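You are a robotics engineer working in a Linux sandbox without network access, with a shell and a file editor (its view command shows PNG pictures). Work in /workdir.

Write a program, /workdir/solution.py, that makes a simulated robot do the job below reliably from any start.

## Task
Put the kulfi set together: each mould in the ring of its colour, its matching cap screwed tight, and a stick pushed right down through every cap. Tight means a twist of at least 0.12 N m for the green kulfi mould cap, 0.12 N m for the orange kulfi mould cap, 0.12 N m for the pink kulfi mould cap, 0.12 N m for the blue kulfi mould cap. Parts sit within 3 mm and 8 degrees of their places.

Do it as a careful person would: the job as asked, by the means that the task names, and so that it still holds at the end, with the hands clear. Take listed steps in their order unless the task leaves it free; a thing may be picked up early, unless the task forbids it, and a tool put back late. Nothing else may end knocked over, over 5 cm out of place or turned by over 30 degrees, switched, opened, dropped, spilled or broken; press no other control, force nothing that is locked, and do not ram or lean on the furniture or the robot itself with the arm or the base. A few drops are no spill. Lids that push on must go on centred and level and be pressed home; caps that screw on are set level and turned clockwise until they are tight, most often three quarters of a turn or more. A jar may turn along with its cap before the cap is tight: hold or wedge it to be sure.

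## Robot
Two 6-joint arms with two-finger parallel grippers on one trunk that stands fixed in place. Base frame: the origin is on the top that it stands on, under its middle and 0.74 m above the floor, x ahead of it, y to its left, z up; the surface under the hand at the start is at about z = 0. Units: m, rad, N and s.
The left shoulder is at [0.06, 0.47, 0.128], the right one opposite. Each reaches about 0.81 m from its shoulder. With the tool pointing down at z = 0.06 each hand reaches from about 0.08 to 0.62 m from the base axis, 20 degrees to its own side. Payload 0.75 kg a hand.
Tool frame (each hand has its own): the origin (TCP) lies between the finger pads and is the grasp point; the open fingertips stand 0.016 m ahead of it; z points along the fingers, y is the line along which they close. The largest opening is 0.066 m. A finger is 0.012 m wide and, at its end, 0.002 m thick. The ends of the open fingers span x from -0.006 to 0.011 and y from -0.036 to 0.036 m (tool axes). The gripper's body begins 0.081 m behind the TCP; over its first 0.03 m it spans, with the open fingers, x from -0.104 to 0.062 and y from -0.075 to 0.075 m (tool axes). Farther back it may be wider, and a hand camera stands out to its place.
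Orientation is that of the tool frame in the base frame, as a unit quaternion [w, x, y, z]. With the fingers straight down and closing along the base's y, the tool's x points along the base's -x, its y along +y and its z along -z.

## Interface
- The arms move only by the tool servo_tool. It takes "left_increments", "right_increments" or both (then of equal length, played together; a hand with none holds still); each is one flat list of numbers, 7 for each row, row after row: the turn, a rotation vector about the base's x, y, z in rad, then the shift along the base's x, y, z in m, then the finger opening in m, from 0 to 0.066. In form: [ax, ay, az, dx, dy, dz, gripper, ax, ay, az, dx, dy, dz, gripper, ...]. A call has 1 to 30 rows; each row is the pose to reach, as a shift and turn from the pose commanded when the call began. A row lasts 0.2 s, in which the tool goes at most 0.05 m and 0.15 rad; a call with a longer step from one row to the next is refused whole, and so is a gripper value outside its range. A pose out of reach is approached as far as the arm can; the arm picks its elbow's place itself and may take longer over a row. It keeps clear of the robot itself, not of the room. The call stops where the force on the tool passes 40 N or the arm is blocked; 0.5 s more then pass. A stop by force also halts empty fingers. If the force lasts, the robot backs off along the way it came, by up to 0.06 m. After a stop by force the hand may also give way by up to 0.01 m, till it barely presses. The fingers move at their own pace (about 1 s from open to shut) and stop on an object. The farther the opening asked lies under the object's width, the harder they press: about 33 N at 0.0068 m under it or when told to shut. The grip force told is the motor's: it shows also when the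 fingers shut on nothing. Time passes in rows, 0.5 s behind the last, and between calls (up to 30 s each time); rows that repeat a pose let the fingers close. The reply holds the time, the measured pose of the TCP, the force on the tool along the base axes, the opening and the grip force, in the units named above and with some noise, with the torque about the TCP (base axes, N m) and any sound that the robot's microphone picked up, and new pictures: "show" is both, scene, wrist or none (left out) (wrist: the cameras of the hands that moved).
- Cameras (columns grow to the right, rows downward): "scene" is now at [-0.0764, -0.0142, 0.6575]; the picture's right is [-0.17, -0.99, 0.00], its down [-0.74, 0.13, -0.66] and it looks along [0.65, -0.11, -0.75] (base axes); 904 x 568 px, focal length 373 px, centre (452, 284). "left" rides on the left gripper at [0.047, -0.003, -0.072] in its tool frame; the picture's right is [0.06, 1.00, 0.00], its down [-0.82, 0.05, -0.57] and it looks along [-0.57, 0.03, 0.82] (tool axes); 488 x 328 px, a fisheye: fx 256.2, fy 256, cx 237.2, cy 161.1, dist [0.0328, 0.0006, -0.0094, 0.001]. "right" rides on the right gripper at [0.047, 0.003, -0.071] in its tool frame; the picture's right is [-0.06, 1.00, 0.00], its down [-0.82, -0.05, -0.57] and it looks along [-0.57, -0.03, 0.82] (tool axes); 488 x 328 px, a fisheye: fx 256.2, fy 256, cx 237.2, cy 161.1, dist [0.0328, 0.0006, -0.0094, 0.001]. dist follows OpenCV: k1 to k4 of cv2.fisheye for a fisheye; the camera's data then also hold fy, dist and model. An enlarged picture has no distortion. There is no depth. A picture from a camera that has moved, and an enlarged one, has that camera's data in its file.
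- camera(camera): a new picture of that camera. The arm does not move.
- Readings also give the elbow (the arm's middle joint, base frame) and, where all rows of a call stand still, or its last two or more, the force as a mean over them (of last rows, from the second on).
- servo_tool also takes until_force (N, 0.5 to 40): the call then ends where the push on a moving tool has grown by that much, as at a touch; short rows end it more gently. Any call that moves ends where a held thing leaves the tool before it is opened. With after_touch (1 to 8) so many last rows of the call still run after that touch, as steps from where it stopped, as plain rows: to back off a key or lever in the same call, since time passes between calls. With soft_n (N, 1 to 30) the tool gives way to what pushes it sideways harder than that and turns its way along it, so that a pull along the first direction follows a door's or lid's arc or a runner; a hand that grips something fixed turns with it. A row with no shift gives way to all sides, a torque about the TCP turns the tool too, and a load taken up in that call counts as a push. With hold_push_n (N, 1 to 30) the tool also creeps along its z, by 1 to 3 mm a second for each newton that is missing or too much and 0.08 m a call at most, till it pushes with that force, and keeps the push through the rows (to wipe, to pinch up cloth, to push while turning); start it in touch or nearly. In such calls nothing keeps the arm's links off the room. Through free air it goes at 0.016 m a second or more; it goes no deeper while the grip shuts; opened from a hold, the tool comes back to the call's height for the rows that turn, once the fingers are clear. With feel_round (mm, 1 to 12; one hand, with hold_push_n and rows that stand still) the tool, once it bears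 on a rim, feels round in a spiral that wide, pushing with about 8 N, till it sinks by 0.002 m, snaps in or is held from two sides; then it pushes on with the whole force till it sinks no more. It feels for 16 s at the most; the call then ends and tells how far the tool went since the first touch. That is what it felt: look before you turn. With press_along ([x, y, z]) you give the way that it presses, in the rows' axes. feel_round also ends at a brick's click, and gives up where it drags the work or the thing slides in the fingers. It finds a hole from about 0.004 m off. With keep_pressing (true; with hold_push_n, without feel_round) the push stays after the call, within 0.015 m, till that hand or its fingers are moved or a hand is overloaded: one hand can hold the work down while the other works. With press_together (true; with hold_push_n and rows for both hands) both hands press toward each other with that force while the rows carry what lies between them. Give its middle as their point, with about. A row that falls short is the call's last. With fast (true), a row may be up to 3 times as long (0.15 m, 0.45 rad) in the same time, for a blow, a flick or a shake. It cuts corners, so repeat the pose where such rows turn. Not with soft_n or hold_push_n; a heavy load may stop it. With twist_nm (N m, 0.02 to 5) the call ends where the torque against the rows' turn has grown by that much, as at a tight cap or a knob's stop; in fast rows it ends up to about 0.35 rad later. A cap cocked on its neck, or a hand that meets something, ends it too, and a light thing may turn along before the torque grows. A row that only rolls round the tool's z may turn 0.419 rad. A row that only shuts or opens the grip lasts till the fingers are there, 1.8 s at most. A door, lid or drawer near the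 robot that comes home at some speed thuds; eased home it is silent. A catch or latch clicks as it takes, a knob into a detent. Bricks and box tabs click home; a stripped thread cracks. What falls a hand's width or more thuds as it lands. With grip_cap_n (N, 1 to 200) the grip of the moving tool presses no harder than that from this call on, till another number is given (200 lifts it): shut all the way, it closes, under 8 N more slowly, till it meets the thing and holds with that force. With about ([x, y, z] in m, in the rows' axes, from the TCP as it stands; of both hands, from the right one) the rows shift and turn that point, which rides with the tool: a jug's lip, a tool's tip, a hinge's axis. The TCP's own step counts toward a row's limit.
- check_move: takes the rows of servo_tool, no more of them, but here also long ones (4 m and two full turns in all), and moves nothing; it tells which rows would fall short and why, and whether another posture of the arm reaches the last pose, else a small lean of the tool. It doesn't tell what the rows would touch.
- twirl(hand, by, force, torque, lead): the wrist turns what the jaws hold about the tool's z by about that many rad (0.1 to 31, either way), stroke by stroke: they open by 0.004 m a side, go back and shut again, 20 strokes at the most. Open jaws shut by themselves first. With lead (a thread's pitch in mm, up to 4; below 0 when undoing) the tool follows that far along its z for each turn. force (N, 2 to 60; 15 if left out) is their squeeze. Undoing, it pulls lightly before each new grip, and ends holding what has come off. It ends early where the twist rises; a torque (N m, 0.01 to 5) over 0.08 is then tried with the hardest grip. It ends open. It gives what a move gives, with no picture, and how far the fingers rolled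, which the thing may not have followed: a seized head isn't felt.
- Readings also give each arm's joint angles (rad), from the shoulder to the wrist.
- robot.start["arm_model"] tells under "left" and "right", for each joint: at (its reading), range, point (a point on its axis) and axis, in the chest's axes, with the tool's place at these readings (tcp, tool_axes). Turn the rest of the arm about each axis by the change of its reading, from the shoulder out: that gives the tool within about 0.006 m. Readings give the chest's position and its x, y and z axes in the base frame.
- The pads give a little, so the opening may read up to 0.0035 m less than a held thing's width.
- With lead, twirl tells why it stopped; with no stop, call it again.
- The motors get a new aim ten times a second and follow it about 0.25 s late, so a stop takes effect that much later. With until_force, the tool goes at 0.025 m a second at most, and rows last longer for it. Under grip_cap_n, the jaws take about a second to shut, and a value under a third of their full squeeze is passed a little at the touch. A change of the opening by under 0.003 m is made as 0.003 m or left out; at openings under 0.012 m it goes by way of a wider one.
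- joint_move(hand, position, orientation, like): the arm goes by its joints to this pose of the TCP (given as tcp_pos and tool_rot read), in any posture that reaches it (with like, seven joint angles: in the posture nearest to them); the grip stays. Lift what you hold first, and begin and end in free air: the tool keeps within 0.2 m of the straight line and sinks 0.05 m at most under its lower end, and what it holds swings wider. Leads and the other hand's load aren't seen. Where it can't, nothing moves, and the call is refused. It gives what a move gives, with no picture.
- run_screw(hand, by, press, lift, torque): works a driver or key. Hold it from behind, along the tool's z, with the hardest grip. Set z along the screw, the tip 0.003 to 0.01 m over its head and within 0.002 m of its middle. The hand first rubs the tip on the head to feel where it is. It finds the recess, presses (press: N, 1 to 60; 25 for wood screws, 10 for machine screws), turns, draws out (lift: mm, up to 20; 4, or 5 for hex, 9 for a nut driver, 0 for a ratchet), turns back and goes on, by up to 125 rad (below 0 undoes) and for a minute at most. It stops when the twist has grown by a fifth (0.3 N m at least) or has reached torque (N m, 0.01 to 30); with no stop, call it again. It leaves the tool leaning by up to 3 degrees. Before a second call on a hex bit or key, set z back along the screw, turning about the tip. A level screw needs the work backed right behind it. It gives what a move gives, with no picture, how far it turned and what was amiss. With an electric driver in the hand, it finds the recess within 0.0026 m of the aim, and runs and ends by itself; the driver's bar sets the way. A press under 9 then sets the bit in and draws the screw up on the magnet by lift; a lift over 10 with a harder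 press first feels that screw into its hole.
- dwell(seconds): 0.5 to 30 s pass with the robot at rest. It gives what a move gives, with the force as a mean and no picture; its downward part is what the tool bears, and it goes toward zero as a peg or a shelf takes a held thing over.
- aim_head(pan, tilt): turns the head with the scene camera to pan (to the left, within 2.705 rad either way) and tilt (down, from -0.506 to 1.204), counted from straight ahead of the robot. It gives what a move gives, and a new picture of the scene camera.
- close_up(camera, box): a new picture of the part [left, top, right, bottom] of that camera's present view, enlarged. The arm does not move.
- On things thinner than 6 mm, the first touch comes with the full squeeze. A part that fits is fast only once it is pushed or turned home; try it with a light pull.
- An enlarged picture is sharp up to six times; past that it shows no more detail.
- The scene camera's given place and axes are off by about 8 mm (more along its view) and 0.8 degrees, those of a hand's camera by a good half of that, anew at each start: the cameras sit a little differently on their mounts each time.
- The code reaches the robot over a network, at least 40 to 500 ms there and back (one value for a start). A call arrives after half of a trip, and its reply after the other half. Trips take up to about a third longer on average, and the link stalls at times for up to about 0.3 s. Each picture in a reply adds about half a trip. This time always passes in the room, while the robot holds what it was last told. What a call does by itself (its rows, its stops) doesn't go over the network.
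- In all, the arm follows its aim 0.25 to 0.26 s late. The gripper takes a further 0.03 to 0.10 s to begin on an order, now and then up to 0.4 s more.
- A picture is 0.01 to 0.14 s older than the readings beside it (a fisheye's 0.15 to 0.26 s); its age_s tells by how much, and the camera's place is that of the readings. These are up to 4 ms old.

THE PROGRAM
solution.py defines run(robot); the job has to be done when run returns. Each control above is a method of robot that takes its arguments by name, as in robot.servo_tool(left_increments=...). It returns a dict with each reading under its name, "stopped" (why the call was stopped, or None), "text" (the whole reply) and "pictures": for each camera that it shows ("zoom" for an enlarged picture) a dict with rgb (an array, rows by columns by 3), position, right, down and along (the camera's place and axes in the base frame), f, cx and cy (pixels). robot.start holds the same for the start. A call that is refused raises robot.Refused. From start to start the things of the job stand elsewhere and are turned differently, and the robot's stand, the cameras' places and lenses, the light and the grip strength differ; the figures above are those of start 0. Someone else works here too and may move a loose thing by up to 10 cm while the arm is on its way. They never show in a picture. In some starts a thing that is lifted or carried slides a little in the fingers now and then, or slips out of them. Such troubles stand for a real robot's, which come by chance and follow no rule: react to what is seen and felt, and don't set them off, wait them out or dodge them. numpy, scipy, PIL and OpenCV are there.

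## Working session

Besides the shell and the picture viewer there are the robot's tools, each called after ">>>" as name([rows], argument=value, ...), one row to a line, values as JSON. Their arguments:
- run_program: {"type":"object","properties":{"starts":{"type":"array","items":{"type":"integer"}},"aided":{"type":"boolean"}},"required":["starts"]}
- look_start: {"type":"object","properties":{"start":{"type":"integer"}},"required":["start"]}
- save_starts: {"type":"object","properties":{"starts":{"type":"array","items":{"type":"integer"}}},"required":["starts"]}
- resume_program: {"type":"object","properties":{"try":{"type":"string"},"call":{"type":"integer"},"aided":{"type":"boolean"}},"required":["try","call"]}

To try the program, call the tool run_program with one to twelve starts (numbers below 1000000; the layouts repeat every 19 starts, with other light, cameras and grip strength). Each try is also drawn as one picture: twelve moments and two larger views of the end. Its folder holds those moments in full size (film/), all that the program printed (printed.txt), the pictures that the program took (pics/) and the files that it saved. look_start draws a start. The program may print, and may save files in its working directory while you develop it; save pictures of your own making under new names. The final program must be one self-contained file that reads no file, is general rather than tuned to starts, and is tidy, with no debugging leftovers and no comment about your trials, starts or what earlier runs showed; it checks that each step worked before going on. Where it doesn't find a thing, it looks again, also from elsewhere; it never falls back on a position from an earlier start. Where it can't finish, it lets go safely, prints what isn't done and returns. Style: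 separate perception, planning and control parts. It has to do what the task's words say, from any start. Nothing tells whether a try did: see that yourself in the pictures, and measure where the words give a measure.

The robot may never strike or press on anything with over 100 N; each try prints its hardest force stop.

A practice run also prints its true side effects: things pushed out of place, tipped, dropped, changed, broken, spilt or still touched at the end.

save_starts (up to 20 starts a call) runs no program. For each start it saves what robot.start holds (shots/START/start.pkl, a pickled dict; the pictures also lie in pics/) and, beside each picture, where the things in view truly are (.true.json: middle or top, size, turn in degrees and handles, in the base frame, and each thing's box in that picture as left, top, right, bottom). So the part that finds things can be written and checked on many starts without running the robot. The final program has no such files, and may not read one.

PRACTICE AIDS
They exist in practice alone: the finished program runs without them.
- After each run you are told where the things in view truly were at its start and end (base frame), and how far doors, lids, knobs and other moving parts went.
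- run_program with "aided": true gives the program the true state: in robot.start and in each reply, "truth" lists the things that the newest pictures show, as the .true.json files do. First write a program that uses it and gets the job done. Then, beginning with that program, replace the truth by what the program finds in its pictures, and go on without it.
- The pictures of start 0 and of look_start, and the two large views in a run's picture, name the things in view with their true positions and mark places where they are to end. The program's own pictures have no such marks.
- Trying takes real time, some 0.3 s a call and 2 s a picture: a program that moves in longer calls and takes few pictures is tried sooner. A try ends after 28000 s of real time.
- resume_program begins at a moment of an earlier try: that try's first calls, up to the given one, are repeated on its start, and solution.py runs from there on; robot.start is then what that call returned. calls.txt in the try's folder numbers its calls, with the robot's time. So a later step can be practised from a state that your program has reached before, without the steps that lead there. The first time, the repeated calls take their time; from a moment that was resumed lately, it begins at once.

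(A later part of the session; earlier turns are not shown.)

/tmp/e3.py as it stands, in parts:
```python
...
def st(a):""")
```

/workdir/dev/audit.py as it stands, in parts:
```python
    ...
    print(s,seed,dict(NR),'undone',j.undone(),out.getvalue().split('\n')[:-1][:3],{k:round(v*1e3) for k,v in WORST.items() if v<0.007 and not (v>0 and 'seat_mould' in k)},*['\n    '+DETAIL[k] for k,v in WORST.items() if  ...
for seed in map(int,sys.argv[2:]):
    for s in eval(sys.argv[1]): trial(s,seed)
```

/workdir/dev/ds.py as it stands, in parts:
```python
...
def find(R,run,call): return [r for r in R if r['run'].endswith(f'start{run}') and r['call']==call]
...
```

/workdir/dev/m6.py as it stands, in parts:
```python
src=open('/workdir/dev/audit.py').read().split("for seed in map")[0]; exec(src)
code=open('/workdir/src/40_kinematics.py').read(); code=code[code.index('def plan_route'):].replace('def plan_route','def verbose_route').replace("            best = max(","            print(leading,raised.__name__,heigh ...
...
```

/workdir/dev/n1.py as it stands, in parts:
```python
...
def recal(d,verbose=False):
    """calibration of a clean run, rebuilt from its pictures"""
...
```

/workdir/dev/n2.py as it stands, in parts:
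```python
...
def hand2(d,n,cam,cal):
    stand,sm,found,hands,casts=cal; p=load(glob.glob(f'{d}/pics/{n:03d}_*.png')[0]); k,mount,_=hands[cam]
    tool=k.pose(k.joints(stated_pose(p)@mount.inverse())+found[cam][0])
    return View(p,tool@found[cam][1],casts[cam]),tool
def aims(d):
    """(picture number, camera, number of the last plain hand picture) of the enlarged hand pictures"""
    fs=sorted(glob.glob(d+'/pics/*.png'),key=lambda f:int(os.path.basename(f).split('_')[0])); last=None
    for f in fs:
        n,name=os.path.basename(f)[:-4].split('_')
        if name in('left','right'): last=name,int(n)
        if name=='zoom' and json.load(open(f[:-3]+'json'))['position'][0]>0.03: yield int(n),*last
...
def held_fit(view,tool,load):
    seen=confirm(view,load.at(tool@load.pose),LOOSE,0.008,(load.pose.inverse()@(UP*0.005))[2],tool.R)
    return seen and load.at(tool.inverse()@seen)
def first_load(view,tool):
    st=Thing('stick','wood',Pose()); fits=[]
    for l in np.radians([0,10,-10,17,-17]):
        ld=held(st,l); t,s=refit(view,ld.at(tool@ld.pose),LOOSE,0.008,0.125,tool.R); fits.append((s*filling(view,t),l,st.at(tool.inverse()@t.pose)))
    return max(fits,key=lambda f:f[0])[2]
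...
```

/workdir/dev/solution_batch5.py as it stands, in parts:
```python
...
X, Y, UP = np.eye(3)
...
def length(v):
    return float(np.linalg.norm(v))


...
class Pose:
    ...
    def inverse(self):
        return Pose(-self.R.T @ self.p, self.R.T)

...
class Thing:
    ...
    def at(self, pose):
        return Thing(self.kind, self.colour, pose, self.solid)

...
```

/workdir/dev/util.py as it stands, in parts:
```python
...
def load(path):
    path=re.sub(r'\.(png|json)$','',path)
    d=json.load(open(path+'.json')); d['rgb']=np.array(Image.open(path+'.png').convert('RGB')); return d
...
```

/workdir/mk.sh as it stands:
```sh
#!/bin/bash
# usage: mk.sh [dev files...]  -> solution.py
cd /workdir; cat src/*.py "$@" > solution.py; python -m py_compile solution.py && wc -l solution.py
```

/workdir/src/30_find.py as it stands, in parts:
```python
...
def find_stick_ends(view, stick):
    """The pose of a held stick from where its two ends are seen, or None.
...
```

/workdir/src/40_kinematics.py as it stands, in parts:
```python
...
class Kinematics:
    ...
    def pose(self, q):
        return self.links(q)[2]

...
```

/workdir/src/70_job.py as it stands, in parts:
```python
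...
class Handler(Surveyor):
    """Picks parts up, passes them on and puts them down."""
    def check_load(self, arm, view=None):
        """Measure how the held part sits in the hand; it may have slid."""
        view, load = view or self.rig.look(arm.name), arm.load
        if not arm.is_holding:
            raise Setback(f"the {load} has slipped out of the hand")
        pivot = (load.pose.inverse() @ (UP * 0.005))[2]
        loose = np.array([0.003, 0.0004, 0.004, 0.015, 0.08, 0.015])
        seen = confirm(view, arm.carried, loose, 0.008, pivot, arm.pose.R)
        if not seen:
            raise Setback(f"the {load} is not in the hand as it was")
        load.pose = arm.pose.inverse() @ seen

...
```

```bash
cd /workdir; python - <<'EOF'
p='src/70_job.py'; s=open(p).read()
old="""        loose = np.array([0.003, 0.0004, 0.004, 0.015, 0.08, 0.015])
"""
new="""        loose = np.array([0.0006 if load.kind == "stick" else 0.003, 0.0004, 0.004, 0.015, 0.08, 0.015])
"""
assert old in s; open(p,'w').write(s.replace(old,new))
EOF
cat > dev/o2.py <<'EOF'
exec(open('/workdir/dev/n2.py').read().split("if __name__=='__main__':\n    d=sys")[0])
L0=LOOSE.copy()
for d in sys.argv[1:]:
    cal=recal(d); out={}
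    for x in (0.003,0.0006):
        LOOSE=L0.copy(); LOOSE[0]=x; prev=None
        for n,cam,m in aims(d):
            if m!=prev: ld=first_load(*hand2(d,m,cam,cal)); prev=m
            v,tool=hand2(d,n,cam,cal); l2=held_fit(v,tool,ld); st=(l2 or ld).at(tool@(l2 or ld).pose); e=find_stick_ends(v,st)
            if e: ld=st.at(tool.inverse()@e)
            out.setdefault(n,[]).append(f"{bool(l2)} {bool(e)} pad {(ld.pose@(UP*0.125)*1e3).round(1)} tip {(ld.pose.p*1e3).round(1)}")
    for n,o in out.items(): print(d[-3:],n,' | '.join(o),flush=True)
EOF
cat > dev/audit2.py <<'EOF'
# audit with the ring/mouth unseen from the station, so that the side looks are used
src=open('/workdir/dev/audit.py').read()
src=src.replace("for seed in map(int","""
_spl=Handler.sight_past_load; SEEN=[]
def spl(j,arm,point,find):
    n=[0]
    def f(view):
        n[0]+=1
        if n[0]>1:
            eye=arm.pose@arm.kinematics.mount; c=eye.inverse()@point
            SEEN.append((round(math.degrees(math.atan2(c[0],c[2]))),round(math.degrees(math.atan2(c[1],c[2]))),round(length(c),2)))
        return None if n[0]<=NFAIL else find(view)
    r=_spl(j,arm,point,f)
    if r is None: print('none after',n[0]); r=find(None)
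    return r
Handler.sight_past_load=spl; NFAIL=int(os.environ.get('NFAIL',1))
for seed in map(int""")
exec(src); print(SEEN[:12])
EOF
nproc
(timeout 400 python dev/o2.py runs/035_start173 runs/035_start175 runs/035_start180 runs/035_start188 > /tmp/o2.txt 2>&1 &)
(NFAIL=1 timeout 420 python dev/audit2.py '(5,0,9)' 0 > /tmp/a1.txt 2>&1 &)
NFAIL=2 timeout 420 python dev/audit2.py '(5,3,12)' 0 > /tmp/a2.txt 2>&1; sleep 5; cat /tmp/a1.txt /tmp/a2.txt /tmp/o2.txt | cut -c1-400
```

```text
2
5 0 {3: 77, 't': 2.4, 4: 4} undone [] [] {}
0 0 {3: 81, 't': 1.4, 4: 1} undone [] [] {}
9 0 {3: 82, 't': 0.4} undone [] [] {}
[(22, -23, 0.22), (22, -26, 0.22), (22, -26, 0.22), (22, -23, 0.22), (22, -23, 0.22), (22, -23, 0.22), (22, -26, 0.22), (22, -26, 0.22), (22, -26, 0.22), (22, -26, 0.22), (22, -26, 0.22), (20, -25, 0.25)]
5 0 {3: 81, 't': 3.0, 4: 4} undone [] ['none after 2', 'none after 2'] {}
3 0 {3: 89, 't': 1.6, 4: 2} undone [] ['none after 2'] {}
12 0 {3: 79, 't': 2.4, 4: 5} undone [] ['none after 2'] {}
[(22, -23, 0.22), (-22, -26, 0.22), (22, -26, 0.22), (-22, -24, 0.22), (22, -26, 0.22), (-19, -25, 0.25), (22, -23, 0.22), (-17, -28, 0.27), (22, -23, 0.22), (22, -23, 0.22), (22, -26, 0.22), (-22, -24, 0.22)]
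173 663 True True pad [ 1.4 -0.2  8.9] tip [  3.1  -0.3 133.9] | True True pad [ 1.6 -0.2  8.7] tip [  3.1  -0.3 133.7]
173 666 True True pad [ 1.4 -0.2  9. ] tip [  3.   -0.3 134. ] | True True pad [ 1.5 -0.2  8.8] tip [  3.1  -0.3 133.8]
173 696 True True pad [ 0.3 -0.5  6. ] tip [ 35.7  -0.1 125.9] | True True pad [ 0.9 -0.6  5.3] tip [ 35.7  -0.1 125.3]
173 699 True True pad [ 0.3 -0.5  6.2] tip [ 35.7   0.  126.1] | True True pad [ 0.7 -0.6  5.8] tip [ 35.7   0.  125.8]
173 732 True True pad [-2.3 -0.6  9.9] tip [ -1.6  -0.3 134.9] | True True pad [-0.7 -0.3  7.9] tip [ -1.1  -0.2 132.9]
173 735 True True pad [-2.1 -0.5  9.7] tip [ -1.5  -0.3 134.7] | True True pad [-1.3 -0.4  8.7] tip [ -1.3  -0.3 133.7]
173 767 True True pad [ 2.6 -0.5  7.4] tip [  1.6  -0.4 132.4] | True True pad [ 2.5 -0.5  7.6] tip [  1.6  -0.4 132.6]
173 770 True True pad [ 2.3 -0.6  7.9] tip [  1.6  -0.4 132.9] | True True pad [ 2.4 -0.6  7.8] tip [  1.6  -0.4 132.8]
175 646 True True pad [ 2.8 -0.3  4.7] tip [ 27.3  -0.6 127.3] | True True pad [ 2.7 -0.3  4.9] tip [ 27.3  -0.6 127.4]
175 649 True True pad [ 2.9 -0.3  4.7] tip [ 27.4  -0.6 127.3] | True True pad [ 2.8 -0.3  4.7] tip [ 27.4  -0.6 127.3]
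175 682 True True pad [-0.1 -0.4 11.3] tip [ 30.5  -0.  132.5] | True True pad [ 0.9 -0.4 10. ] tip [ 30.5   0.  131.4]
175 685 True True pad [-0.6 -0.3 12. ] tip [ 30.4  -0.1 133.1] | True True pad [ 0.6 -0.4 10.4] tip [ 30.5   0.  131.8]
175 719 True True pad [-3.7 -0.4 10.6] tip [ 25.   -0.2 132.2] | True True pad [-0.4 -0.5  6.7] tip [ 25.2  -0.1 129. ]
175 733 True True pad [-1.8 -0.5  8.4] tip [ 24.9  -0.2 130.5] | True True pad [-1.1 -0.4  7.5] tip [ 25.   -0.2 129.8]
175 736 True True pad [-2.7 -0.4  9.5] tip [ 25.   -0.2 131.4] | True True pad [-1.7 -0.4  8.4] tip [ 25.1  -0.2 130.4]
175 771 True True pad [-0.9 -0.3  9.6] tip [ -1.4  -0.5 134.6] | True True pad [-0.  -0.3  8.4] tip [ -1.2  -0.5 133.4]
175 774 True True pad [-1.3 -0.3 10.1] tip [ -1.6  -0.5 135.1] | True True pad [-0.6 -0.3  9.2] tip [ -1.4  -0.5 134.2]
175 835 True True pad [-4.5 -0.3 15.2] tip [ -0.9  -0.3 140.1] | True True pad [-0.4 -0.3  9.5] tip [  0.3  -0.2 134.5]
175 838 True True pad [-4.4 -0.3 15. ] tip [ -0.8  -0.3 139.9] | True True pad [-2.  -0.3 11.6] tip [ -0.2  -0.3 136.6]
175 915 True True pad [ 1.3 -0.3  5.4] tip [ 39.4   0.  124.4] | True True pad [ 1.5 -0.3  5.1] tip [ 39.4   0.  124.3]
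175 918 True True pad [ 1.7 -0.3  5. ] tip [ 39.3   0.  124.2] | True True pad [ 1.6 -0.3  5. ] tip [ 39.3   0.  124.2]
180 635 True True pad [-1.3 -0.4 10.2] tip [ 33.4  -0.2 130.3] | True True pad [-0.4 -0.3  9. ] tip [ 33.4  -0.2 129.4]
180 638 True True pad [-1.3 -0.4 10.2] tip [ 33.3  -0.2 130.3] | True True pad [-0.7 -0.3  9.5] tip [ 33.3  -0.2 129.8]
180 672 True True pad [-0.8 -0.4 13.8] tip [ -5.8  -0.3 138.7] | True True pad [ 0.4 -0.3 12. ] tip [ -5.3  -0.3 136.8]
180 675 True True pad [-0.1 -0.4 12.7] tip [ -5.5  -0.2 137.6] | True True pad [ 0.2 -0.3 12.3] tip [ -5.4  -0.2 137.2]
180 707 True True pad [-1.1 -0.3 12.1] tip [ -6.4  -0.4 137. ] | True True pad [ 0.5 -0.2  9.9] tip [ -5.8  -0.4 134.7]
180 710 True True pad [-1.4 -0.4 12.6] tip [ -6.5  -0.4 137.5] | True True pad [-0.4 -0.3 11.1] tip [ -6.1  -0.4 136. ]
180 741 True True pad [-1.5 -0.4 13.2] tip [ -3.7  -0.5 138.2] | True True pad [-0.3 -0.3 11.5] tip [ -3.2  -0.4 136.4]
180 744 True True pad [-1.3 -0.4 12.8] tip [ -3.7  -0.3 137.8] | True True pad [-0.9 -0.3 12.2] tip [ -3.6  -0.3 137.2]
188 647 True True pad [ 1.5 -0.2  5.2] tip [ 23.6  -0.4 128.3] | True True pad [ 1.9 -0.2  4.8] tip [ 23.7  -0.4 127.9]
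188 650 True True pad [ 0.2 -0.2  6.7] tip [ 23.6  -0.3 129.5] | True True pad [ 1.  -0.2  5.8] tip [ 23.7  -0.3 128.7]
188 681 True True pad [ 0.8 -0.4  9.3] tip [ 34.    0.1 129.8] | True True pad [ 1.2 -0.4  8.7] tip [ 34.    0.1 129.3]
188 684 True True pad [ 1.3 -0.3  8.6] tip [ 34.   -0.1 129.3] | True True pad [ 1.  -0.3  9. ] tip [ 33.9  -0.1 129.6]
188 714 True True pad [-2.1 -0.2 11.5] tip [ -5.4  -0.2 136.5] | True True pad [ 0.6 -0.3  7.7] tip [ -4.6  -0.1 132.6]
188 717 True True pad [-8.   0.2 20. ] tip [ -7.4   0.1 145. ] | True True pad [ 0.  -0.3  8.5] tip [ -4.7  -0.2 133.5]
188 751 True True pad [-3.7 -0.1 16.8] tip [ -3.9  -0.1 141.8] | True True pad [ 0.5 -0.4 10.5] tip [ -2.4  -0.1 135.4]
188 754 True True pad [-3.4 -0.2 16.3] tip [ -3.8  -0.1 141.3] | True True pad [-0.7 -0.3 12.4] tip [ -2.8  -0.1 137.4]
```

```bash
cd /workdir; ./mk.sh; cp solution.py dev/solution_batch6.py; cp -r src src_bak_batch6; awk 'length>122' solution.py; python - <<'EOF'
import ast,re,collections
s=open('/workdir/solution.py').read(); t=ast.parse(s)
names=[n.name for n in ast.walk(t) if isinstance(n,(ast.FunctionDef,ast.ClassDef))]+[x.id for n in t.body if isinstance(n,ast.Assign) for g in n.targets for x in ast.walk(g) if isinstance(x,ast.Name)]
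print('unused',[n for n in set(names) if len(re.findall(r'\b'+n+r'\b',s))<2 and not n.startswith('__')])
print('open(' in s, 'pickle' in s)
import symtable,builtins
g={}; exec(compile(s,'s','exec'),g)
def walk(tb):
    for x in tb.get_symbols():
        if x.is_global() and x.is_referenced() and x.get_name() not in g and not hasattr(builtins,x.get_name()): print('undefined',x.get_name())
    for c in tb.get_children(): walk(c)
walk(symtable.symtable(s,'s','exec'))
EOF
diff dev/solution_batch5.py solution.py
```

```text
2183 solution.py
unused ['run']
False False
undefined x
undefined y
undefined height
510a511,517
> def find_mouth(view, stand, colour, home):
>     """The middle of a mould's mouth, as it lies to its ring, or None."""
>     shift = confirm_ring(view, stand, colour)
>     seen = None if shift is None else find_opening(view, home + shift, MOUTH_HOLE)
>     return None if seen is None else seen - shift
> 
> 
720,722c727,729
<     `hands` gives for each arm its kinematics, its camera's stated mount and the rays (in the
<     camera's axes) to its fingertips. Returns the stand, the correction of the scene camera
<     and, for each arm, its joint offsets and its camera's mount.
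---
>     `hands` gives for each arm its kinematics and the rays (in its camera's axes) to its fingertips.
>     Returns the stand, the correction of the scene camera and, for each arm, its joint offsets and
>     its camera's mount.
725,726c732,733
<         arms = {name: (x[9 + 12 * i:15 + 12 * i], mount.nudged(x[15 + 12 * i:21 + 12 * i]))
<                 for i, (name, (_, mount, _)) in enumerate(hands.items())}
---
>         arms = {name: (x[9 + 12 * i:15 + 12 * i], kinematics.mount.nudged(x[15 + 12 * i:21 + 12 * i]))
>                 for i, (name, (kinematics, _)) in enumerate(hands.items())}
739c746
<         for name, (_, _, rays) in hands.items():
---
>         for name, (_, rays) in hands.items():
760c767
<     """One arm's waist, shoulder, elbow, forearm roll, wrist pitch and wrist roll."""
---
>     """One arm's waist, shoulder, elbow, forearm roll, wrist pitch and wrist roll, and its camera's mount."""
769,770c776,777
<     def __init__(self, side):
<         self.side, self.shoulder = side, np.array([0.06, 0.47 * side, 0.128])
---
>     def __init__(self, side, mount):
>         self.side, self.shoulder, self.mount = side, np.array([0.06, 0.47 * side, 0.128]), mount
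1035,1036d1041
< # Between which values of the tool's x the lower end of a held part leaves the camera a view of its place.
< TIP_IN_SIGHT = {"mould": (-0.07, 0.053), "stick": (-0.03, 0.048)}
1062a1068,1078
> def plan_side_looks(kinematics, world, point, roll, hand):
>     """Joint poses from which the hand's camera sees a point beside what the hand holds, one for each side."""
>     obstacles = world.obstacles(table=True)
>     for side in (1, -1):
>         for distance in (0.13, 0.16, 0.19):
>             q = kinematics.joints(plan_look(kinematics, point, roll, (0.01, 0.075 * side, distance)))
>             if obstacles.clearance(arm_balls(kinematics, q, hand)) > 0.03:
>                 yield q
>                 break
> 
> 
1148c1164,1165
<     if slant > 0.85 or not TIP_IN_SIGHT[load.kind][0] < load.pose.p[0] < TIP_IN_SIGHT[load.kind][1]:
---
>     tip_in_sight = -0.03 < load.pose.p[0] < kinematics.mount.p[0] + 0.001
>     if slant > 0.85 or (load.kind == "stick" and not tip_in_sight):
1352d1368
<         self.kinematics = Kinematics(1 if name == "left" else -1)
1358c1374
<         self.mount = tool.inverse() @ stated_pose(start["pictures"][name])
---
>         self.kinematics = Kinematics(1 if name == "left" else -1, tool.inverse() @ stated_pose(start["pictures"][name]))
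1539c1555
<         return self.arms[camera].pose @ self.arms[camera].mount
---
>         return self.arms[camera].pose @ self.arms[camera].kinematics.mount
1633c1649
<             hands[arm.name] = arm.kinematics, arm.mount, views[0].rays(find_fingertips(views)) @ views[0].pose.R
---
>             hands[arm.name] = arm.kinematics, views[0].rays(find_fingertips(views)) @ views[0].pose.R
1636c1652
<             arm.offsets, arm.mount = found[arm.name]
---
>             arm.offsets, arm.kinematics.mount = found[arm.name]
1704c1720
<         loose = np.array([0.003, 0.0004, 0.004, 0.015, 0.08, 0.015])
---
>         loose = np.array([0.0006 if load.kind == "stick" else 0.003, 0.0004, 0.004, 0.015, 0.08, 0.015])
1709a1726,1740
>     def sight_past_load(self, arm, point, find):
>         """Measure the held part and `find` what is at a point, stepping aside if need be; None if it isn't there."""
>         view, station = self.rig.look(arm.name), arm.joints
>         self.check_load(arm, view)
>         found = find(view)
>         if found is not None:
>             return found
>         for q in plan_side_looks(arm.kinematics, self.world, point, station[5], arm.balls):
>             self.travel(arm, q)
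>             found = find(self.rig.look(arm.name))
>             if found is not None:
>                 self.travel(arm, station)
>                 break
>         return found
> 
1869c1900
<     def sight_ring(self, view, colour):
---
>     def sight_ring(self, arm, colour):
1871c1902
<         shift = confirm_ring(view, self.world.stand, colour)
---
>         shift = confirm_ring(self.rig.look(arm.name), self.world.stand, colour)
1873c1904
<             raise Setback("the stand is not where it was")
---
>             raise Setback(f"the {colour} ring is not where it was")
1896c1927
<         ring = ring + self.sight_ring(self.rig.look(arm.name), colour)
---
>         ring = ring + self.sight_ring(arm, colour)
1923,1925c1954,1957
<         view = self.rig.look(arm.name)
<         self.check_load(arm, view)
<         tool = aligned(reach.tool, arm.load, world.home("mould", colour) + self.sight_ring(view, colour))
---
>         shift = self.sight_past_load(arm, world.ring(colour), lambda view: confirm_ring(view, world.stand, colour))
>         if shift is None:
>             raise Setback(f"the {colour} ring is not where it was")
>         tool = aligned(reach.tool, arm.load, world.home("mould", colour) + shift)
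1936,1940c1968,1973
<         """Measure the held cap and its mould in one picture; returns the mouth as it lies to its ring."""
<         mouth = self.world.home("mould", colour) @ (UP * MOUTH)
<         self.move(arm, plan_look(arm.kinematics, mouth, -ROLL_LIMIT, (0.025, 0, 0.12)))
<         view = self.rig.look(arm.name)
<         self.check_load(arm, view)
---
>         """Measure the held cap and its mould; returns the mouth as it lies to its ring."""
>         home = self.world.home("mould", colour) @ (UP * MOUTH)
>         self.move(arm, plan_look(arm.kinematics, home, -ROLL_LIMIT, (0.025, 0, 0.12)))
>         mouth = self.sight_past_load(arm, home, lambda view: find_mouth(view, self.world.stand, colour, home))
>         if mouth is None:
>             raise Setback(f"the mouth of the {colour} mould is not where it was")
1943,1947c1976
<         shift = self.sight_ring(view, colour)
<         seen = find_opening(view, mouth + shift, MOUTH_HOLE)
<         if seen is None:
<             raise Setback(f"the mouth of the {colour} mould is not in its place")
<         return seen - shift
---
>         return mouth
1959c1988
<         mouth = mouth + self.sight_ring(self.rig.look(arm.name), colour)
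---
>         mouth = mouth + self.sight_ring(arm, colour)
2113,2114c2142,2146
<         """Do the steps in their order, and look at everything afresh after each."""
<         tries, troubled = Counter(), False
---
>         """Do the steps in their order, and look at everything afresh after each.
> 
>         A step that has failed twice is begun anew, with its part taken up from the table again.
>         """
>         tries, step, troubled = Counter(), None, False
2118a2151,2152
>                     if tries[step] % 2 == 0:
>                         self.empty_hands()
```

```bash
cd /workdir; grep -n -A6 "def top" solution.py
```

```text
(no output)
```

>>> run_program(starts=[176,190,191,193,195,196,197,200,201,202,205,206])

```text
start 176: the program ran to its end; ended at 1280 s after 764 calls; force stops 0; side effects: none; picture: runs/038_start176/film.png
truly, at the start (base frame, m): kulfi stand middle [0.296, 0.008, 0.034], turned -98.0 degrees; green kulfi mould middle [0.337, -0.23, 0.051], turned -69.0 degrees; kulfi stick middle [0.168, 0.107, 0.079], turned -86.0 degrees; orange kulfi mould middle [0.355, 0.271, 0.051], turned -89.0 degrees; kulfi stick middle [0.171, 0.072, 0.079], turned -86.0 degrees; pink kulfi mould middle [0.302, 0.364, 0.051], turned -88.0 degrees; kulfi stick middle [0.173, 0.036, 0.079], turned -86.0 degrees; blue kulfi mould middle [0.396, -0.329, 0.051], turned -85.0 degrees; kulfi stick middle [0.176, 0.0, 0.079], turned -86.0 degrees; green kulfi mould cap middle [0.101, 0.217, 0.01], turned -108.0 degrees; orange kulfi mould cap middle [0.282, -0.386, 0.01], turned -142.0 degrees; pink kulfi mould cap middle [0.172, -0.257, 0.01], turned 9.0 degrees; blue kulfi mould cap middle [0.243, 0.266, 0.01],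 turned 8.0 degrees
truly, at the end (base frame, m): kulfi stand middle [0.296, 0.008, 0.034], turned -98.0 degrees; green kulfi mould middle [0.314, 0.126, 0.061], turned -95.0 degrees; kulfi stick middle [0.313, 0.126, 0.087], turned -88.0 degrees; orange kulfi mould middle [0.303, 0.046, 0.061], turned -131.0 degrees; kulfi stick middle [0.303, 0.047, 0.087], turned -25.0 degrees; pink kulfi mould middle [0.29, -0.032, 0.061], turned 21.0 degrees; kulfi stick middle [0.278, -0.113, 0.087], turned -115.0 degrees; blue kulfi mould middle [0.279, -0.111, 0.061], turned 28.0 degrees; kulfi stick middle [0.29, -0.033, 0.087], turned -45.0 degrees; green kulfi mould cap middle [0.314, 0.126, 0.111], turned 149.0 degrees; orange kulfi mould cap middle [0.303, 0.046, 0.111], turned -88.0 degrees; pink kulfi mould cap middle [0.29, -0.032, 0.111], turned -18.0 degrees; blue kulfi mould cap middle [0.279, -0.111, 0.111], turned -71.0 degrees
The kulfi set is put together

start 190: the program ran to its end; ended at 1436 s after 752 calls; force stops 0; side effects: none; picture: runs/038_start190/film.png
truly, at the start (base frame, m): kulfi stand middle [0.326, -0.035, 0.034], turned 87.0 degrees; green kulfi mould middle [0.336, -0.267, 0.051], turned -89.0 degrees; kulfi stick middle [0.198, -0.005, 0.079], turned -121.0 degrees; orange kulfi mould middle [0.353, 0.212, 0.051], turned -120.0 degrees; kulfi stick middle [0.179, -0.036, 0.079], turned -121.0 degrees; pink kulfi mould middle [0.487, 0.19, 0.051], turned -51.0 degrees; kulfi stick middle [0.16, -0.066, 0.079], turned -121.0 degrees; blue kulfi mould middle [0.36, -0.387, 0.051], turned -52.0 degrees; kulfi stick middle [0.142, -0.097, 0.079], turned -121.0 degrees; green kulfi mould cap middle [0.209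, 0.149, 0.01], turned 156.0 degrees; orange kulfi mould cap middle [0.276, -0.441, 0.01], turned 9.0 degrees; pink kulfi mould cap middle [0.158, -0.196, 0.01], turned 125.0 degrees; blue kulfi mould cap middle [0.287, 0.306, 0.01], turned 172.0 degrees; stick block middle [0.169, -0.049, 0.018], turned -121.0 degrees; leaflet middle [0.531, -0.152, 0.133], turned -94.0 degrees
truly, at the end (base frame, m): kulfi stand middle [0.327, -0.035, 0.034], turned 87.0 degrees; green kulfi mould middle [0.319, -0.154, 0.061], turned -45.0 degrees; kulfi stick middle [0.33, 0.087, 0.087], turned -95.0 degrees; orange kulfi mould middle [0.325, -0.073, 0.061], turned 178.0 degrees; kulfi stick middle [0.327, 0.006, 0.087], turned -154.0 degrees; pink kulfi mould middle [0.328, 0.006, 0.061], turned -79.0 degrees; kulfi stick middle [0.324, -0.075, 0.087], turned -161.0 degrees; blue kulfi mould middle [0.331, 0.086, 0.061], turned -93.0 degrees; kulfi stick middle [0.318, -0.154, 0.087], turned -164.0 degrees; green kulfi mould cap middle [0.319, -0.154, 0.111], turned 56.0 degrees; orange kulfi mould cap middle [0.325, -0.073, 0.111], turned 10.0 degrees; pink kulfi mould cap middle [0.328, 0.006, 0.111], turned 41.0 degrees; blue kulfi mould cap middle [0.331, 0.086, 0.111], turned -26.0 degrees; leaflet middle [0.531, -0.152, 0.133], turned -94.0 degrees
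Setback: the green cap is not where it was
The kulfi set is put together

start 191: the program ran to its end; ended at 1330 s after 735 calls; force stops 0; side effects: none; picture: runs/038_start191/film.png
truly, at the start (base frame, m): kulfi stand middle [0.311, 0.002, 0.034], turned 73.0 degrees; green kulfi mould middle [0.282, -0.242, 0.051], turned -106.0 degrees; kulfi stick middle [0.155, -0.028, 0.079], turned -101.0 degrees; orange kulfi mould middle [0.372, 0.257, 0.051], turned -76.0 degrees; kulfi stick middle [0.149, -0.064, 0.079], turned -101.0 degrees; pink kulfi mould middle [0.283, 0.345, 0.051], turned -94.0 degrees; kulfi stick middle [0.142, -0.099, 0.079], turned -101.0 degrees; blue kulfi mould middle [0.372, -0.311, 0.051], turned -74.0 degrees; kulfi stick middle [0.135, -0.134, 0.079], turned -101.0 degrees; green kulfi mould cap middle [0.151, 0.219, 0.01], turned -91.0 degrees; orange kulfi mould cap middle [0.291, -0.324, 0.01], turned 137.0 degrees; pink kulfi mould cap middle [0.091, -0.206, 0.01], turned 165.0 degrees; blue kulfi mould cap middle [0.062, 0.281, 0.01], turned -84.0 degrees; stick block middle [0.144, -0.079, 0.018], turned -101.0 degrees; leaflet middle [0.542, 0.007, 0.133], turned -93.0 degrees
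truly, at the end (base frame, m): kulfi stand middle [0.312, 0.002, 0.034], turned 73.0 degrees; green kulfi mould middle [0.276, -0.113, 0.061], turned 124.0 degrees; kulfi stick middle [0.323, 0.039, 0.087], turned -96.0 degrees; orange kulfi mould middle [0.3, -0.038, 0.061], turned 125.0 degrees; kulfi stick middle [0.346, 0.117, 0.087], turned -67.0 degrees; pink kulfi mould middle [0.324, 0.039, 0.061], turned -117.0 degrees; kulfi stick middle [0.3, -0.039, 0.087], turned -92.0 degrees; blue kulfi mould middle [0.346, 0.117, 0.061], turned -179.0 degrees; kulfi stick middle [0.275, -0.113, 0.087], turned -160.0 degrees; green kulfi mould cap middle [0.276, -0.113, 0.111], turned -152.0 degrees; orange kulfi mould cap middle [0.3, -0.038, 0.111], turned 88.0 degrees; pink kulfi mould cap middle [0.324, 0.039, 0.111], turned 145.0 degrees; blue kulfi mould cap middle [0.346, 0.117, 0.111], turned -4.0 degrees
The kulfi set is put together

start 193: the program ran to its end; ended at 1439 s after 765 calls; force stops 0; side effects: none; picture: runs/038_start193/film.png
truly, at the start (base frame, m): kulfi stand middle [0.371, -0.03, 0.034], turned -96.0 degrees; green kulfi mould middle [0.517, -0.301, 0.051], turned -84.0 degrees; kulfi stick middle [0.251, -0.025, 0.079], turned -102.0 degrees; orange kulfi mould middle [0.422, 0.201, 0.051], turned -107.0 degrees; kulfi stick middle [0.243, -0.06, 0.079], turned -102.0 degrees; pink kulfi mould middle [0.467, 0.291, 0.051], turned -122.0 degrees; kulfi stick middle [0.236, -0.095, 0.079], turned -102.0 degrees; blue kulfi mould middle [0.31, -0.379, 0.051], turned -99.0 degrees; kulfi stick middle [0.228, -0.13, 0.079], turned -102.0 degrees; green kulfi mould cap middle [0.177, 0.106, 0.01], turned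 -76.0 degrees; orange kulfi mould cap middle [0.208, -0.374, 0.01], turned -18.0 degrees; pink kulfi mould cap middle [0.318, -0.304, 0.01], turned 170.0 degrees; blue kulfi mould cap middle [0.255, 0.385, 0.01], turned -164.0 degrees; stick block middle [0.238, -0.075, 0.018], turned -102.0 degrees; leaflet middle [0.598, -0.026, 0.133], turned -90.0 degrees
truly, at the end (base frame, m): kulfi stand middle [0.365, -0.019, 0.034], turned -93.0 degrees; green kulfi mould middle [0.37, 0.102, 0.061], turned 87.0 degrees; kulfi stick middle [0.37, 0.103, 0.087], turned -86.0 degrees; orange kulfi mould middle [0.368, 0.021, 0.061], turned 80.0 degrees; kulfi stick middle [0.368, 0.021, 0.087], turned -92.0 degrees; pink kulfi mould middle [0.362, -0.06, 0.061], turned -100.0 degrees; kulfi stick middle [0.355, -0.139, 0.087], turned -112.0 degrees; blue kulfi mould middle [0.356, -0.139, 0.061], turned 126.0 degrees; kulfi stick middle [0.361, -0.061, 0.087], turned -92.0 degrees; green kulfi mould cap middle [0.37, 0.102, 0.111], turned -33.0 degrees; orange kulfi mould cap middle [0.368, 0.021, 0.111], turned 175.0 degrees; pink kulfi mould cap middle [0.362, -0.06, 0.111], turned -167.0 degrees; blue kulfi mould cap middle [0.356, -0.139, 0.111], turned 87.0 degrees
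The kulfi set is put together

start 195: the program ran to its end; ended at 1216 s after 721 calls; force stops 0; side effects: none; picture: runs/038_start195/film.png
truly, at the start (base frame, m): kulfi stand middle [0.296, 0.008, 0.034], turned -98.0 degrees; green kulfi mould middle [0.337, -0.23, 0.051], turned -69.0 degrees; kulfi stick middle [0.168, 0.107, 0.079], turned -86.0 degrees; orange kulfi mould middle [0.355, 0.271, 0.051], turned -89.0 degrees; kulfi stick middle [0.171, 0.072, 0.079], turned -86.0 degrees; pink kulfi mould middle [0.302, 0.364, 0.051], turned -88.0 degrees; kulfi stick middle [0.173, 0.036, 0.079], turned -86.0 degrees; blue kulfi mould middle [0.396, -0.329, 0.051], turned -85.0 degrees; kulfi stick middle [0.176, 0.0, 0.079], turned -86.0 degrees; green kulfi mould cap middle [0.101, 0.217, 0.01], turned -108.0 degrees; orange kulfi mould cap middle [0.282, -0.386, 0.01], turned -142.0 degrees; pink kulfi mould cap middle [0.172, -0.257, 0.01], turned 9.0 degrees; blue kulfi mould cap middle [0.243, 0.266, 0.01], turned 8.0 degrees; stick block middle [0.17, 0.055, 0.018], turned -86.0 degrees
truly, at the end (base frame, m): kulfi stand middle [0.295, 0.009, 0.034], turned -97.0 degrees; green kulfi mould middle [0.31, 0.129, 0.061], turned -111.0 degrees; kulfi stick middle [0.309, 0.13, 0.087], turned -90.0 degrees; orange kulfi mould middle [0.302, 0.047, 0.061], turned -137.0 degrees; kulfi stick middle [0.302, 0.048, 0.087], turned -96.0 degrees; pink kulfi mould middle [0.289, -0.031, 0.061], turned -64.0 degrees; kulfi stick middle [0.279, -0.111, 0.087], turned -104.0 degrees; blue kulfi mould middle [0.279, -0.11, 0.061], turned -64.0 degrees; kulfi stick middle [0.289, -0.032, 0.087], turned -78.0 degrees; green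 kulfi mould cap middle [0.31, 0.129, 0.111], turned -35.0 degrees; orange kulfi mould cap middle [0.302, 0.047, 0.111], turned -48.0 degrees; pink kulfi mould cap middle [0.289, -0.031, 0.111], turned -100.0 degrees; blue kulfi mould cap middle [0.279, -0.11, 0.111], turned 8.0 degrees
The kulfi set is put together

start 196: the program ran to its end; ended at 2572 s after 1334 calls; force stops 0; side effects: none; picture: runs/038_start196/film.png
truly, at the start (base frame, m): kulfi stand middle [0.38, -0.125, 0.034], turned 66.0 degrees; green kulfi mould middle [0.354, -0.351, 0.051], turned -78.0 degrees; kulfi stick middle [0.181, -0.031, 0.079], turned -93.0 degrees; orange kulfi mould middle [0.377, 0.158, 0.051], turned -64.0 degrees; kulfi stick middle [0.179, -0.067, 0.079], turned -93.0 degrees; pink kulfi mould middle [0.406, 0.25, 0.051], turned -111.0 degrees; kulfi stick middle [0.178, -0.102, 0.079], turned -93.0 degrees; blue kulfi mould middle [0.351, -0.473, 0.051], turned -63.0 degrees; kulfi stick middle [0.176, -0.138, 0.079], turned -93.0 degrees; green kulfi mould cap middle [0.171, 0.115, 0.01], turned -134.0 degrees; orange kulfi mould cap middle [0.197, -0.454, 0.01], turned -11.0 degrees; pink kulfi mould cap middle [0.126, -0.221, 0.01], turned 178.0 degrees; blue kulfi mould cap middle [0.261, 0.174, 0.01], turned -139.0 degrees; stick block middle [0.177, -0.083, 0.018], turned -93.0 degrees; leaflet middle [0.614, -0.1, 0.133], turned -90.0 degrees
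truly, at the end (base frame, m): kulfi stand middle [0.388, -0.157, 0.034], turned 72.0 degrees; green kulfi mould middle [0.353, -0.27, 0.061], turned 42.0 degrees; kulfi stick middle [0.287, -0.007, 0.003], turned -155.0 degrees; orange kulfi mould middle [0.375, -0.194, 0.061], turned 37.0 degrees; kulfi stick middle [0.398, -0.12, 0.087], turned -101.0 degrees; pink kulfi mould middle [0.398, -0.119, 0.061], turned 144.0 degrees; kulfi stick middle [0.374, -0.194, 0.087], turned -103.0 degrees; blue kulfi mould middle [0.426, -0.042, 0.061], turned 44.0 degrees; kulfi stick middle [0.353, -0.271, 0.087], turned -112.0 degrees; green kulfi mould cap middle [0.353, -0.27, 0.111], turned -162.0 degrees; orange kulfi mould cap middle [0.375, -0.194, 0.111], turned -179.0 degrees; pink kulfi mould cap middle [0.398, -0.119, 0.111], turned 20.0 degrees; blue kulfi mould cap middle [0.426, -0.042, 0.111], turned 93.0 degrees
Setback: the blue cap has tipped in the fingers
Setback: the stick does not get to the blue ring
Setback: the stick does not get to the blue ring
Setback: the stick does not get to the blue ring
Setback: the stick does not get to the blue ring
Setback: the stick does not get to the blue ring
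Setback: the stick does not get to the blue ring
Not done: the stick at the blue ring

start 197: the program ran to its end; ended at 1322 s after 736 calls; force stops 0; side effects: none; picture: runs/038_start197/film.png
truly, at the start (base frame, m): kulfi stand middle [0.349, -0.055, 0.034], turned -91.0 degrees; green kulfi mould middle [0.428, -0.276, 0.051], turned -106.0 degrees; kulfi stick middle [0.216, -0.045, 0.079], turned -84.0 degrees; orange kulfi mould middle [0.461, 0.208, 0.051], turned -76.0 degrees; kulfi stick middle [0.22, -0.081, 0.079], turned -84.0 degrees; pink kulfi mould middle [0.428, 0.334, 0.051], turned -90.0 degrees; kulfi stick middle [0.223, -0.117, 0.079], turned -84.0 degrees; blue kulfi mould middle [0.543, -0.329, 0.051], turned -52.0 degrees; kulfi stick middle [0.227, -0.152, 0.079], turned -84.0 degrees; green kulfi mould cap middle [0.373, 0.206, 0.01], turned 4.0 degrees; orange kulfi mould cap middle [0.305, -0.401, 0.01], turned 157.0 degrees; pink kulfi mould cap middle [0.2, -0.266, 0.01], turned 55.0 degrees; blue kulfi mould cap middle [0.251, 0.343, 0.01], turned 7.0 degrees; stick block middle [0.219, -0.097, 0.018], turned -84.0 degrees; leaflet middle [0.599, -0.051, 0.133], turned -88.0 degrees
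truly, at the end (base frame, m): kulfi stand middle [0.349, -0.055, 0.034], turned -91.0 degrees; green kulfi mould middle [0.351, 0.066, 0.061], turned 125.0 degrees; kulfi stick middle [0.351, 0.067, 0.087], turned -21.0 degrees; orange kulfi mould middle [0.35, -0.016, 0.061], turned -125.0 degrees; kulfi stick middle [0.346, -0.173, 0.087], turned -98.0 degrees; pink kulfi mould middle [0.348, -0.095, 0.061], turned 173.0 degrees; kulfi stick middle [0.347, -0.094, 0.087], turned -95.0 degrees; blue kulfi mould middle [0.347, -0.173, 0.061], turned -111.0 degrees; kulfi stick middle [0.35, -0.016, 0.087], turned -92.0 degrees; green kulfi mould cap middle [0.351, 0.066, 0.111], turned -33.0 degrees; orange kulfi mould cap middle [0.35, -0.016, 0.111], turned 94.0 degrees; pink kulfi mould cap middle [0.348, -0.095, 0.111], turned -3.0 degrees; blue kulfi mould cap middle [0.347, -0.173, 0.111], turned 124.0 degrees; stick block middle [0.218, -0.1, 0.018], turned -84.0 degrees
The kulfi set is put together

start 200: the program ran to its end; ended at 1246 s after 752 calls; force stops 0; side effects: none; picture: runs/038_start200/film.png
truly, at the start (base frame, m): kulfi stand middle [0.295, -0.119, 0.034], turned -89.0 degrees; green kulfi mould middle [0.432, -0.286, 0.051], turned -57.0 degrees; kulfi stick middle [0.19, -0.03, 0.079], turned -92.0 degrees; orange kulfi mould middle [0.403, 0.158, 0.051], turned -115.0 degrees; kulfi stick middle [0.188, -0.066, 0.079], turned -92.0 degrees; pink kulfi mould middle [0.358, 0.272, 0.051], turned -81.0 degrees; kulfi stick middle [0.187, -0.102, 0.079], turned -92.0 degrees; blue kulfi mould middle [0.408, -0.389, 0.051], turned -78.0 degrees; kulfi stick middle [0.186, -0.138, 0.079], turned -92.0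 degrees; green kulfi mould cap middle [0.169, 0.135, 0.01], turned 94.0 degrees; orange kulfi mould cap middle [0.21, -0.46, 0.01], turned 178.0 degrees; pink kulfi mould cap middle [0.171, -0.304, 0.01], turned -154.0 degrees; blue kulfi mould cap middle [0.14, 0.254, 0.01], turned -16.0 degrees; stick block middle [0.186, -0.082, 0.018], turned -92.0 degrees; leaflet middle [0.6, 0.004, 0.133], turned -92.0 degrees
truly, at the end (base frame, m): kulfi stand middle [0.295, -0.119, 0.034], turned -89.0 degrees; green kulfi mould middle [0.295, 0.0, 0.061], turned -16.0 degrees; kulfi stick middle [0.295, -0.238, 0.087], turned -130.0 degrees; orange kulfi mould middle [0.295, -0.078, 0.061], turned 131.0 degrees; kulfi stick middle [0.295, -0.158, 0.087], turned -124.0 degrees; pink kulfi mould middle [0.295, -0.158, 0.061], turned -154.0 degrees; kulfi stick middle [0.294, -0.079, 0.087], turned -91.0 degrees; blue kulfi mould middle [0.296, -0.238, 0.061], turned 33.0 degrees; kulfi stick middle [0.295, -0.001, 0.087], turned -86.0 degrees; green kulfi mould cap middle [0.295, 0.0, 0.111], turned 96.0 degrees; orange kulfi mould cap middle [0.295, -0.078, 0.111], turned 44.0 degrees; pink kulfi mould cap middle [0.295, -0.158, 0.111], turned -159.0 degrees; blue kulfi mould cap middle [0.296, -0.238, 0.111], turned -107.0 degrees
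The kulfi set is put together

start 201: the program ran to its end; ended at 1226 s after 718 calls; force stops 0; side effects: none; picture: runs/038_start201/film.png
truly, at the start (base frame, m): kulfi stand middle [0.346, -0.108, 0.034], turned -99.0 degrees; green kulfi mould middle [0.379, -0.336, 0.051], turned -90.0 degrees; kulfi stick middle [0.162, -0.021, 0.079], turned -94.0 degrees; orange kulfi mould middle [0.428, 0.138, 0.051], turned -59.0 degrees; kulfi stick middle [0.16, -0.057, 0.079], turned -94.0 degrees; pink kulfi mould middle [0.389, 0.214, 0.051], turned -101.0 degrees; kulfi stick middle [0.158, -0.093, 0.079], turned -94.0 degrees; blue kulfi mould middle [0.384, -0.444, 0.051], turned -51.0 degrees; kulfi stick middle [0.155, -0.129, 0.079], turned -94.0 degrees; green kulfi mould cap middle [0.268, 0.12, 0.01], turned -92.0 degrees; orange kulfi mould cap middle [0.253, -0.452, 0.01], turned 101.0 degrees; pink kulfi mould cap middle [0.208, -0.324, 0.01], turned 136.0 degrees; blue kulfi mould cap middle [0.23, 0.318, 0.01], turned -52.0 degrees; leaflet middle [0.567, -0.138, 0.133], turned -92.0 degrees; stick block middle [0.157, -0.073, 0.018], turned -94.0 degrees
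truly, at the end (base frame, m): kulfi stand middle [0.345, -0.108, 0.034], turned -99.0 degrees; green kulfi mould middle [0.363, 0.012, 0.061], turned 151.0 degrees; kulfi stick middle [0.327, -0.226, 0.087], turned -137.0 degrees; orange kulfi mould middle [0.35, -0.068, 0.061], turned 154.0 degrees; kulfi stick middle [0.337, -0.149, 0.087], turned -98.0 degrees; pink kulfi mould middle [0.338, -0.149, 0.061], turned 27.0 degrees; kulfi stick middle [0.349, -0.068, 0.087], turned -93.0 degrees; blue kulfi mould middle [0.328, -0.226, 0.061], turned -163.0 degrees; kulfi stick middle [0.363, 0.012, 0.087], turned -52.0 degrees; green kulfi mould cap middle [0.363, 0.012, 0.111], turned -19.0 degrees; orange kulfi mould cap middle [0.35, -0.068, 0.111], turned -179.0 degrees; pink kulfi mould cap middle [0.338, -0.149, 0.111], turned 116.0 degrees; blue kulfi mould cap middle [0.328, -0.226, 0.111], turned -155.0 degrees
The kulfi set is put together

start 202: the program ran to its end; ended at 1169 s after 721 calls; force stops 0; side effects: none; picture: runs/038_start202/film.png
truly, at the start (base frame, m): kulfi stand middle [0.25, 0.0, 0.034], turned -90.0 degrees; green kulfi mould middle [0.309, -0.265, 0.051], turned -78.0 degrees; kulfi stick middle [0.121, 0.063, 0.079], turned -96.0 degrees; orange kulfi mould middle [0.331, 0.263, 0.051], turned -117.0 degrees; kulfi stick middle [0.117, 0.027, 0.079], turned -96.0 degrees; pink kulfi mould middle [0.276, 0.388, 0.051], turned -85.0 degrees; kulfi stick middle [0.114, -0.008, 0.079], turned -96.0 degrees; blue kulfi mould middle [0.419, -0.282, 0.051], turned -99.0 degrees; kulfi stick middle [0.11, -0.044, 0.079], turned -96.0 degrees; green kulfi mould cap middle [0.031, 0.158, 0.01],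 turned -46.0 degrees; orange kulfi mould cap middle [0.218, -0.352, 0.01], turned 170.0 degrees; pink kulfi mould cap middle [0.15, -0.227, 0.01], turned -155.0 degrees; blue kulfi mould cap middle [0.128, 0.202, 0.01], turned -69.0 degrees
truly, at the end (base frame, m): kulfi stand middle [0.25, 0.0, 0.034], turned -90.0 degrees; green kulfi mould middle [0.251, 0.119, 0.061], turned -41.0 degrees; kulfi stick middle [0.252, 0.12, 0.087], turned -97.0 degrees; orange kulfi mould middle [0.25, 0.041, 0.061], turned -41.0 degrees; kulfi stick middle [0.25, 0.042, 0.087], turned -97.0 degrees; pink kulfi mould middle [0.25, -0.041, 0.061], turned 60.0 degrees; kulfi stick middle [0.25, -0.123, 0.087], turned -67.0 degrees; blue kulfi mould middle [0.25, -0.122, 0.061], turned 68.0 degrees; kulfi stick middle [0.25, -0.042, 0.087], turned -80.0 degrees; green kulfi mould cap middle [0.251, 0.119, 0.111], turned -50.0 degrees; orange kulfi mould cap middle [0.25, 0.041, 0.111], turned -82.0 degrees; pink kulfi mould cap middle [0.25, -0.041, 0.111], turned -175.0 degrees; blue kulfi mould cap middle [0.25, -0.122, 0.111], turned -141.0 degrees
The kulfi set is put together

start 205: the program ran to its end; ended at 1284 s after 740 calls; force stops 0; side effects: none; picture: runs/038_start205/film.png
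truly, at the start (base frame, m): kulfi stand middle [0.297, -0.092, 0.034], turned -90.0 degrees; green kulfi mould middle [0.423, -0.292, 0.051], turned -89.0 degrees; kulfi stick middle [0.136, -0.102, 0.079], turned -95.0 degrees; orange kulfi mould middle [0.33, 0.162, 0.051], turned -68.0 degrees; kulfi stick middle [0.133, -0.138, 0.079], turned -95.0 degrees; pink kulfi mould middle [0.387, 0.243, 0.051], turned -109.0 degrees; kulfi stick middle [0.13, -0.174, 0.079], turned -95.0 degrees; blue kulfi mould middle [0.327, -0.348, 0.051], turned -109.0 degrees; kulfi stick middle [0.127, -0.21, 0.079], turned -95.0 degrees; green kulfi mould cap middle [0.148, 0.017, 0.01], turned 54.0 degrees; orange kulfi mould cap middle [0.239, -0.52, 0.01], turned -104.0 degrees; pink kulfi mould cap middle [0.149, -0.348, 0.01], turned -106.0 degrees; blue kulfi mould cap middle [0.117, 0.24, 0.01], turned 100.0 degrees; leaflet middle [0.479, -0.025, 0.133], turned -88.0 degrees; stick block middle [0.129, -0.154, 0.018], turned -95.0 degrees
truly, at the end (base frame, m): kulfi stand middle [0.297, -0.091, 0.034], turned -89.0 degrees; green kulfi mould middle [0.297, 0.028, 0.061], turned -125.0 degrees; kulfi stick middle [0.298, -0.21, 0.087], turned -129.0 degrees; orange kulfi mould middle [0.296, -0.049, 0.061], turned -33.0 degrees; kulfi stick middle [0.294, -0.13, 0.087], turned -155.0 degrees; pink kulfi mould middle [0.296, -0.13, 0.061], turned 52.0 degrees; kulfi stick middle [0.296, -0.05, 0.087], turned -137.0 degrees; blue kulfi mould middle [0.299, -0.209, 0.061], turned 106.0 degrees; kulfi stick middle [0.298, 0.027, 0.087], turned -84.0 degrees; green kulfi mould cap middle [0.297, 0.028, 0.111], turned 46.0 degrees; orange kulfi mould cap middle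 [0.296, -0.049, 0.111], turned -144.0 degrees; pink kulfi mould cap middle [0.296, -0.13, 0.111], turned 163.0 degrees; blue kulfi mould cap middle [0.299, -0.209, 0.111], turned 126.0 degrees; stick block middle [0.127, -0.16, 0.018], turned -95.0 degrees
The kulfi set is put together

start 206: the program ran to its end; ended at 1330 s after 751 calls; force stops 0; side effects: none; picture: runs/038_start206/film.png
truly, at the start (base frame, m): kulfi stand middle [0.362, -0.053, 0.034], turned -93.0 degrees; green kulfi mould middle [0.382, -0.298, 0.051], turned -103.0 degrees; kulfi stick middle [0.235, -0.057, 0.079], turned -108.0 degrees; orange kulfi mould middle [0.495, 0.185, 0.051], turned -111.0 degrees; kulfi stick middle [0.224, -0.092, 0.079], turned -108.0 degrees; pink kulfi mould middle [0.433, 0.33, 0.051], turned -64.0 degrees; kulfi stick middle [0.212, -0.126, 0.079], turned -108.0 degrees; blue kulfi mould middle [0.457, -0.382, 0.051], turned -93.0 degrees; kulfi stick middle [0.201, -0.16, 0.079], turned -108.0 degrees; green kulfi mould cap middle [0.235, 0.159, 0.01], turned 74.0 degrees; orange kulfi mould cap middle [0.389, -0.457, 0.01], turned -103.0 degrees; pink kulfi mould cap middle [0.159, -0.36, 0.01], turned -116.0 degrees; blue kulfi mould cap middle [0.18, 0.255, 0.01], turned -16.0 degrees; stick block middle [0.217, -0.106, 0.018], turned -108.0 degrees; leaflet middle [0.579, -0.101, 0.133], turned -81.0 degrees
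truly, at the end (base frame, m): kulfi stand middle [0.362, -0.054, 0.034], turned -93.0 degrees; green kulfi mould middle [0.365, 0.067, 0.061], turned -21.0 degrees; kulfi stick middle [0.365, 0.067, 0.087], turned -89.0 degrees; orange kulfi mould middle [0.362, -0.013, 0.061], turned -68.0 degrees; kulfi stick middle [0.356, -0.173, 0.087], turned -135.0 degrees; pink kulfi mould middle [0.361, -0.093, 0.061], turned -178.0 degrees; kulfi stick middle [0.361, -0.092, 0.087], turned -160.0 degrees; blue kulfi mould middle [0.356, -0.173, 0.061], turned -2.0 degrees; kulfi stick middle [0.361, -0.014, 0.087], turned -88.0 degrees; green kulfi mould cap middle [0.365, 0.067, 0.111], turned 14.0 degrees; orange kulfi mould cap middle [0.362, -0.013, 0.111], turned 72.0 degrees; pink kulfi mould cap middle [0.361, -0.093, 0.111], turned -87.0 degrees; blue kulfi mould cap middle [0.356, -0.173, 0.111], turned 178.0 degrees; stick block middle [0.218, -0.109, 0.018], turned -109.0 degrees
The kulfi set is put together
```

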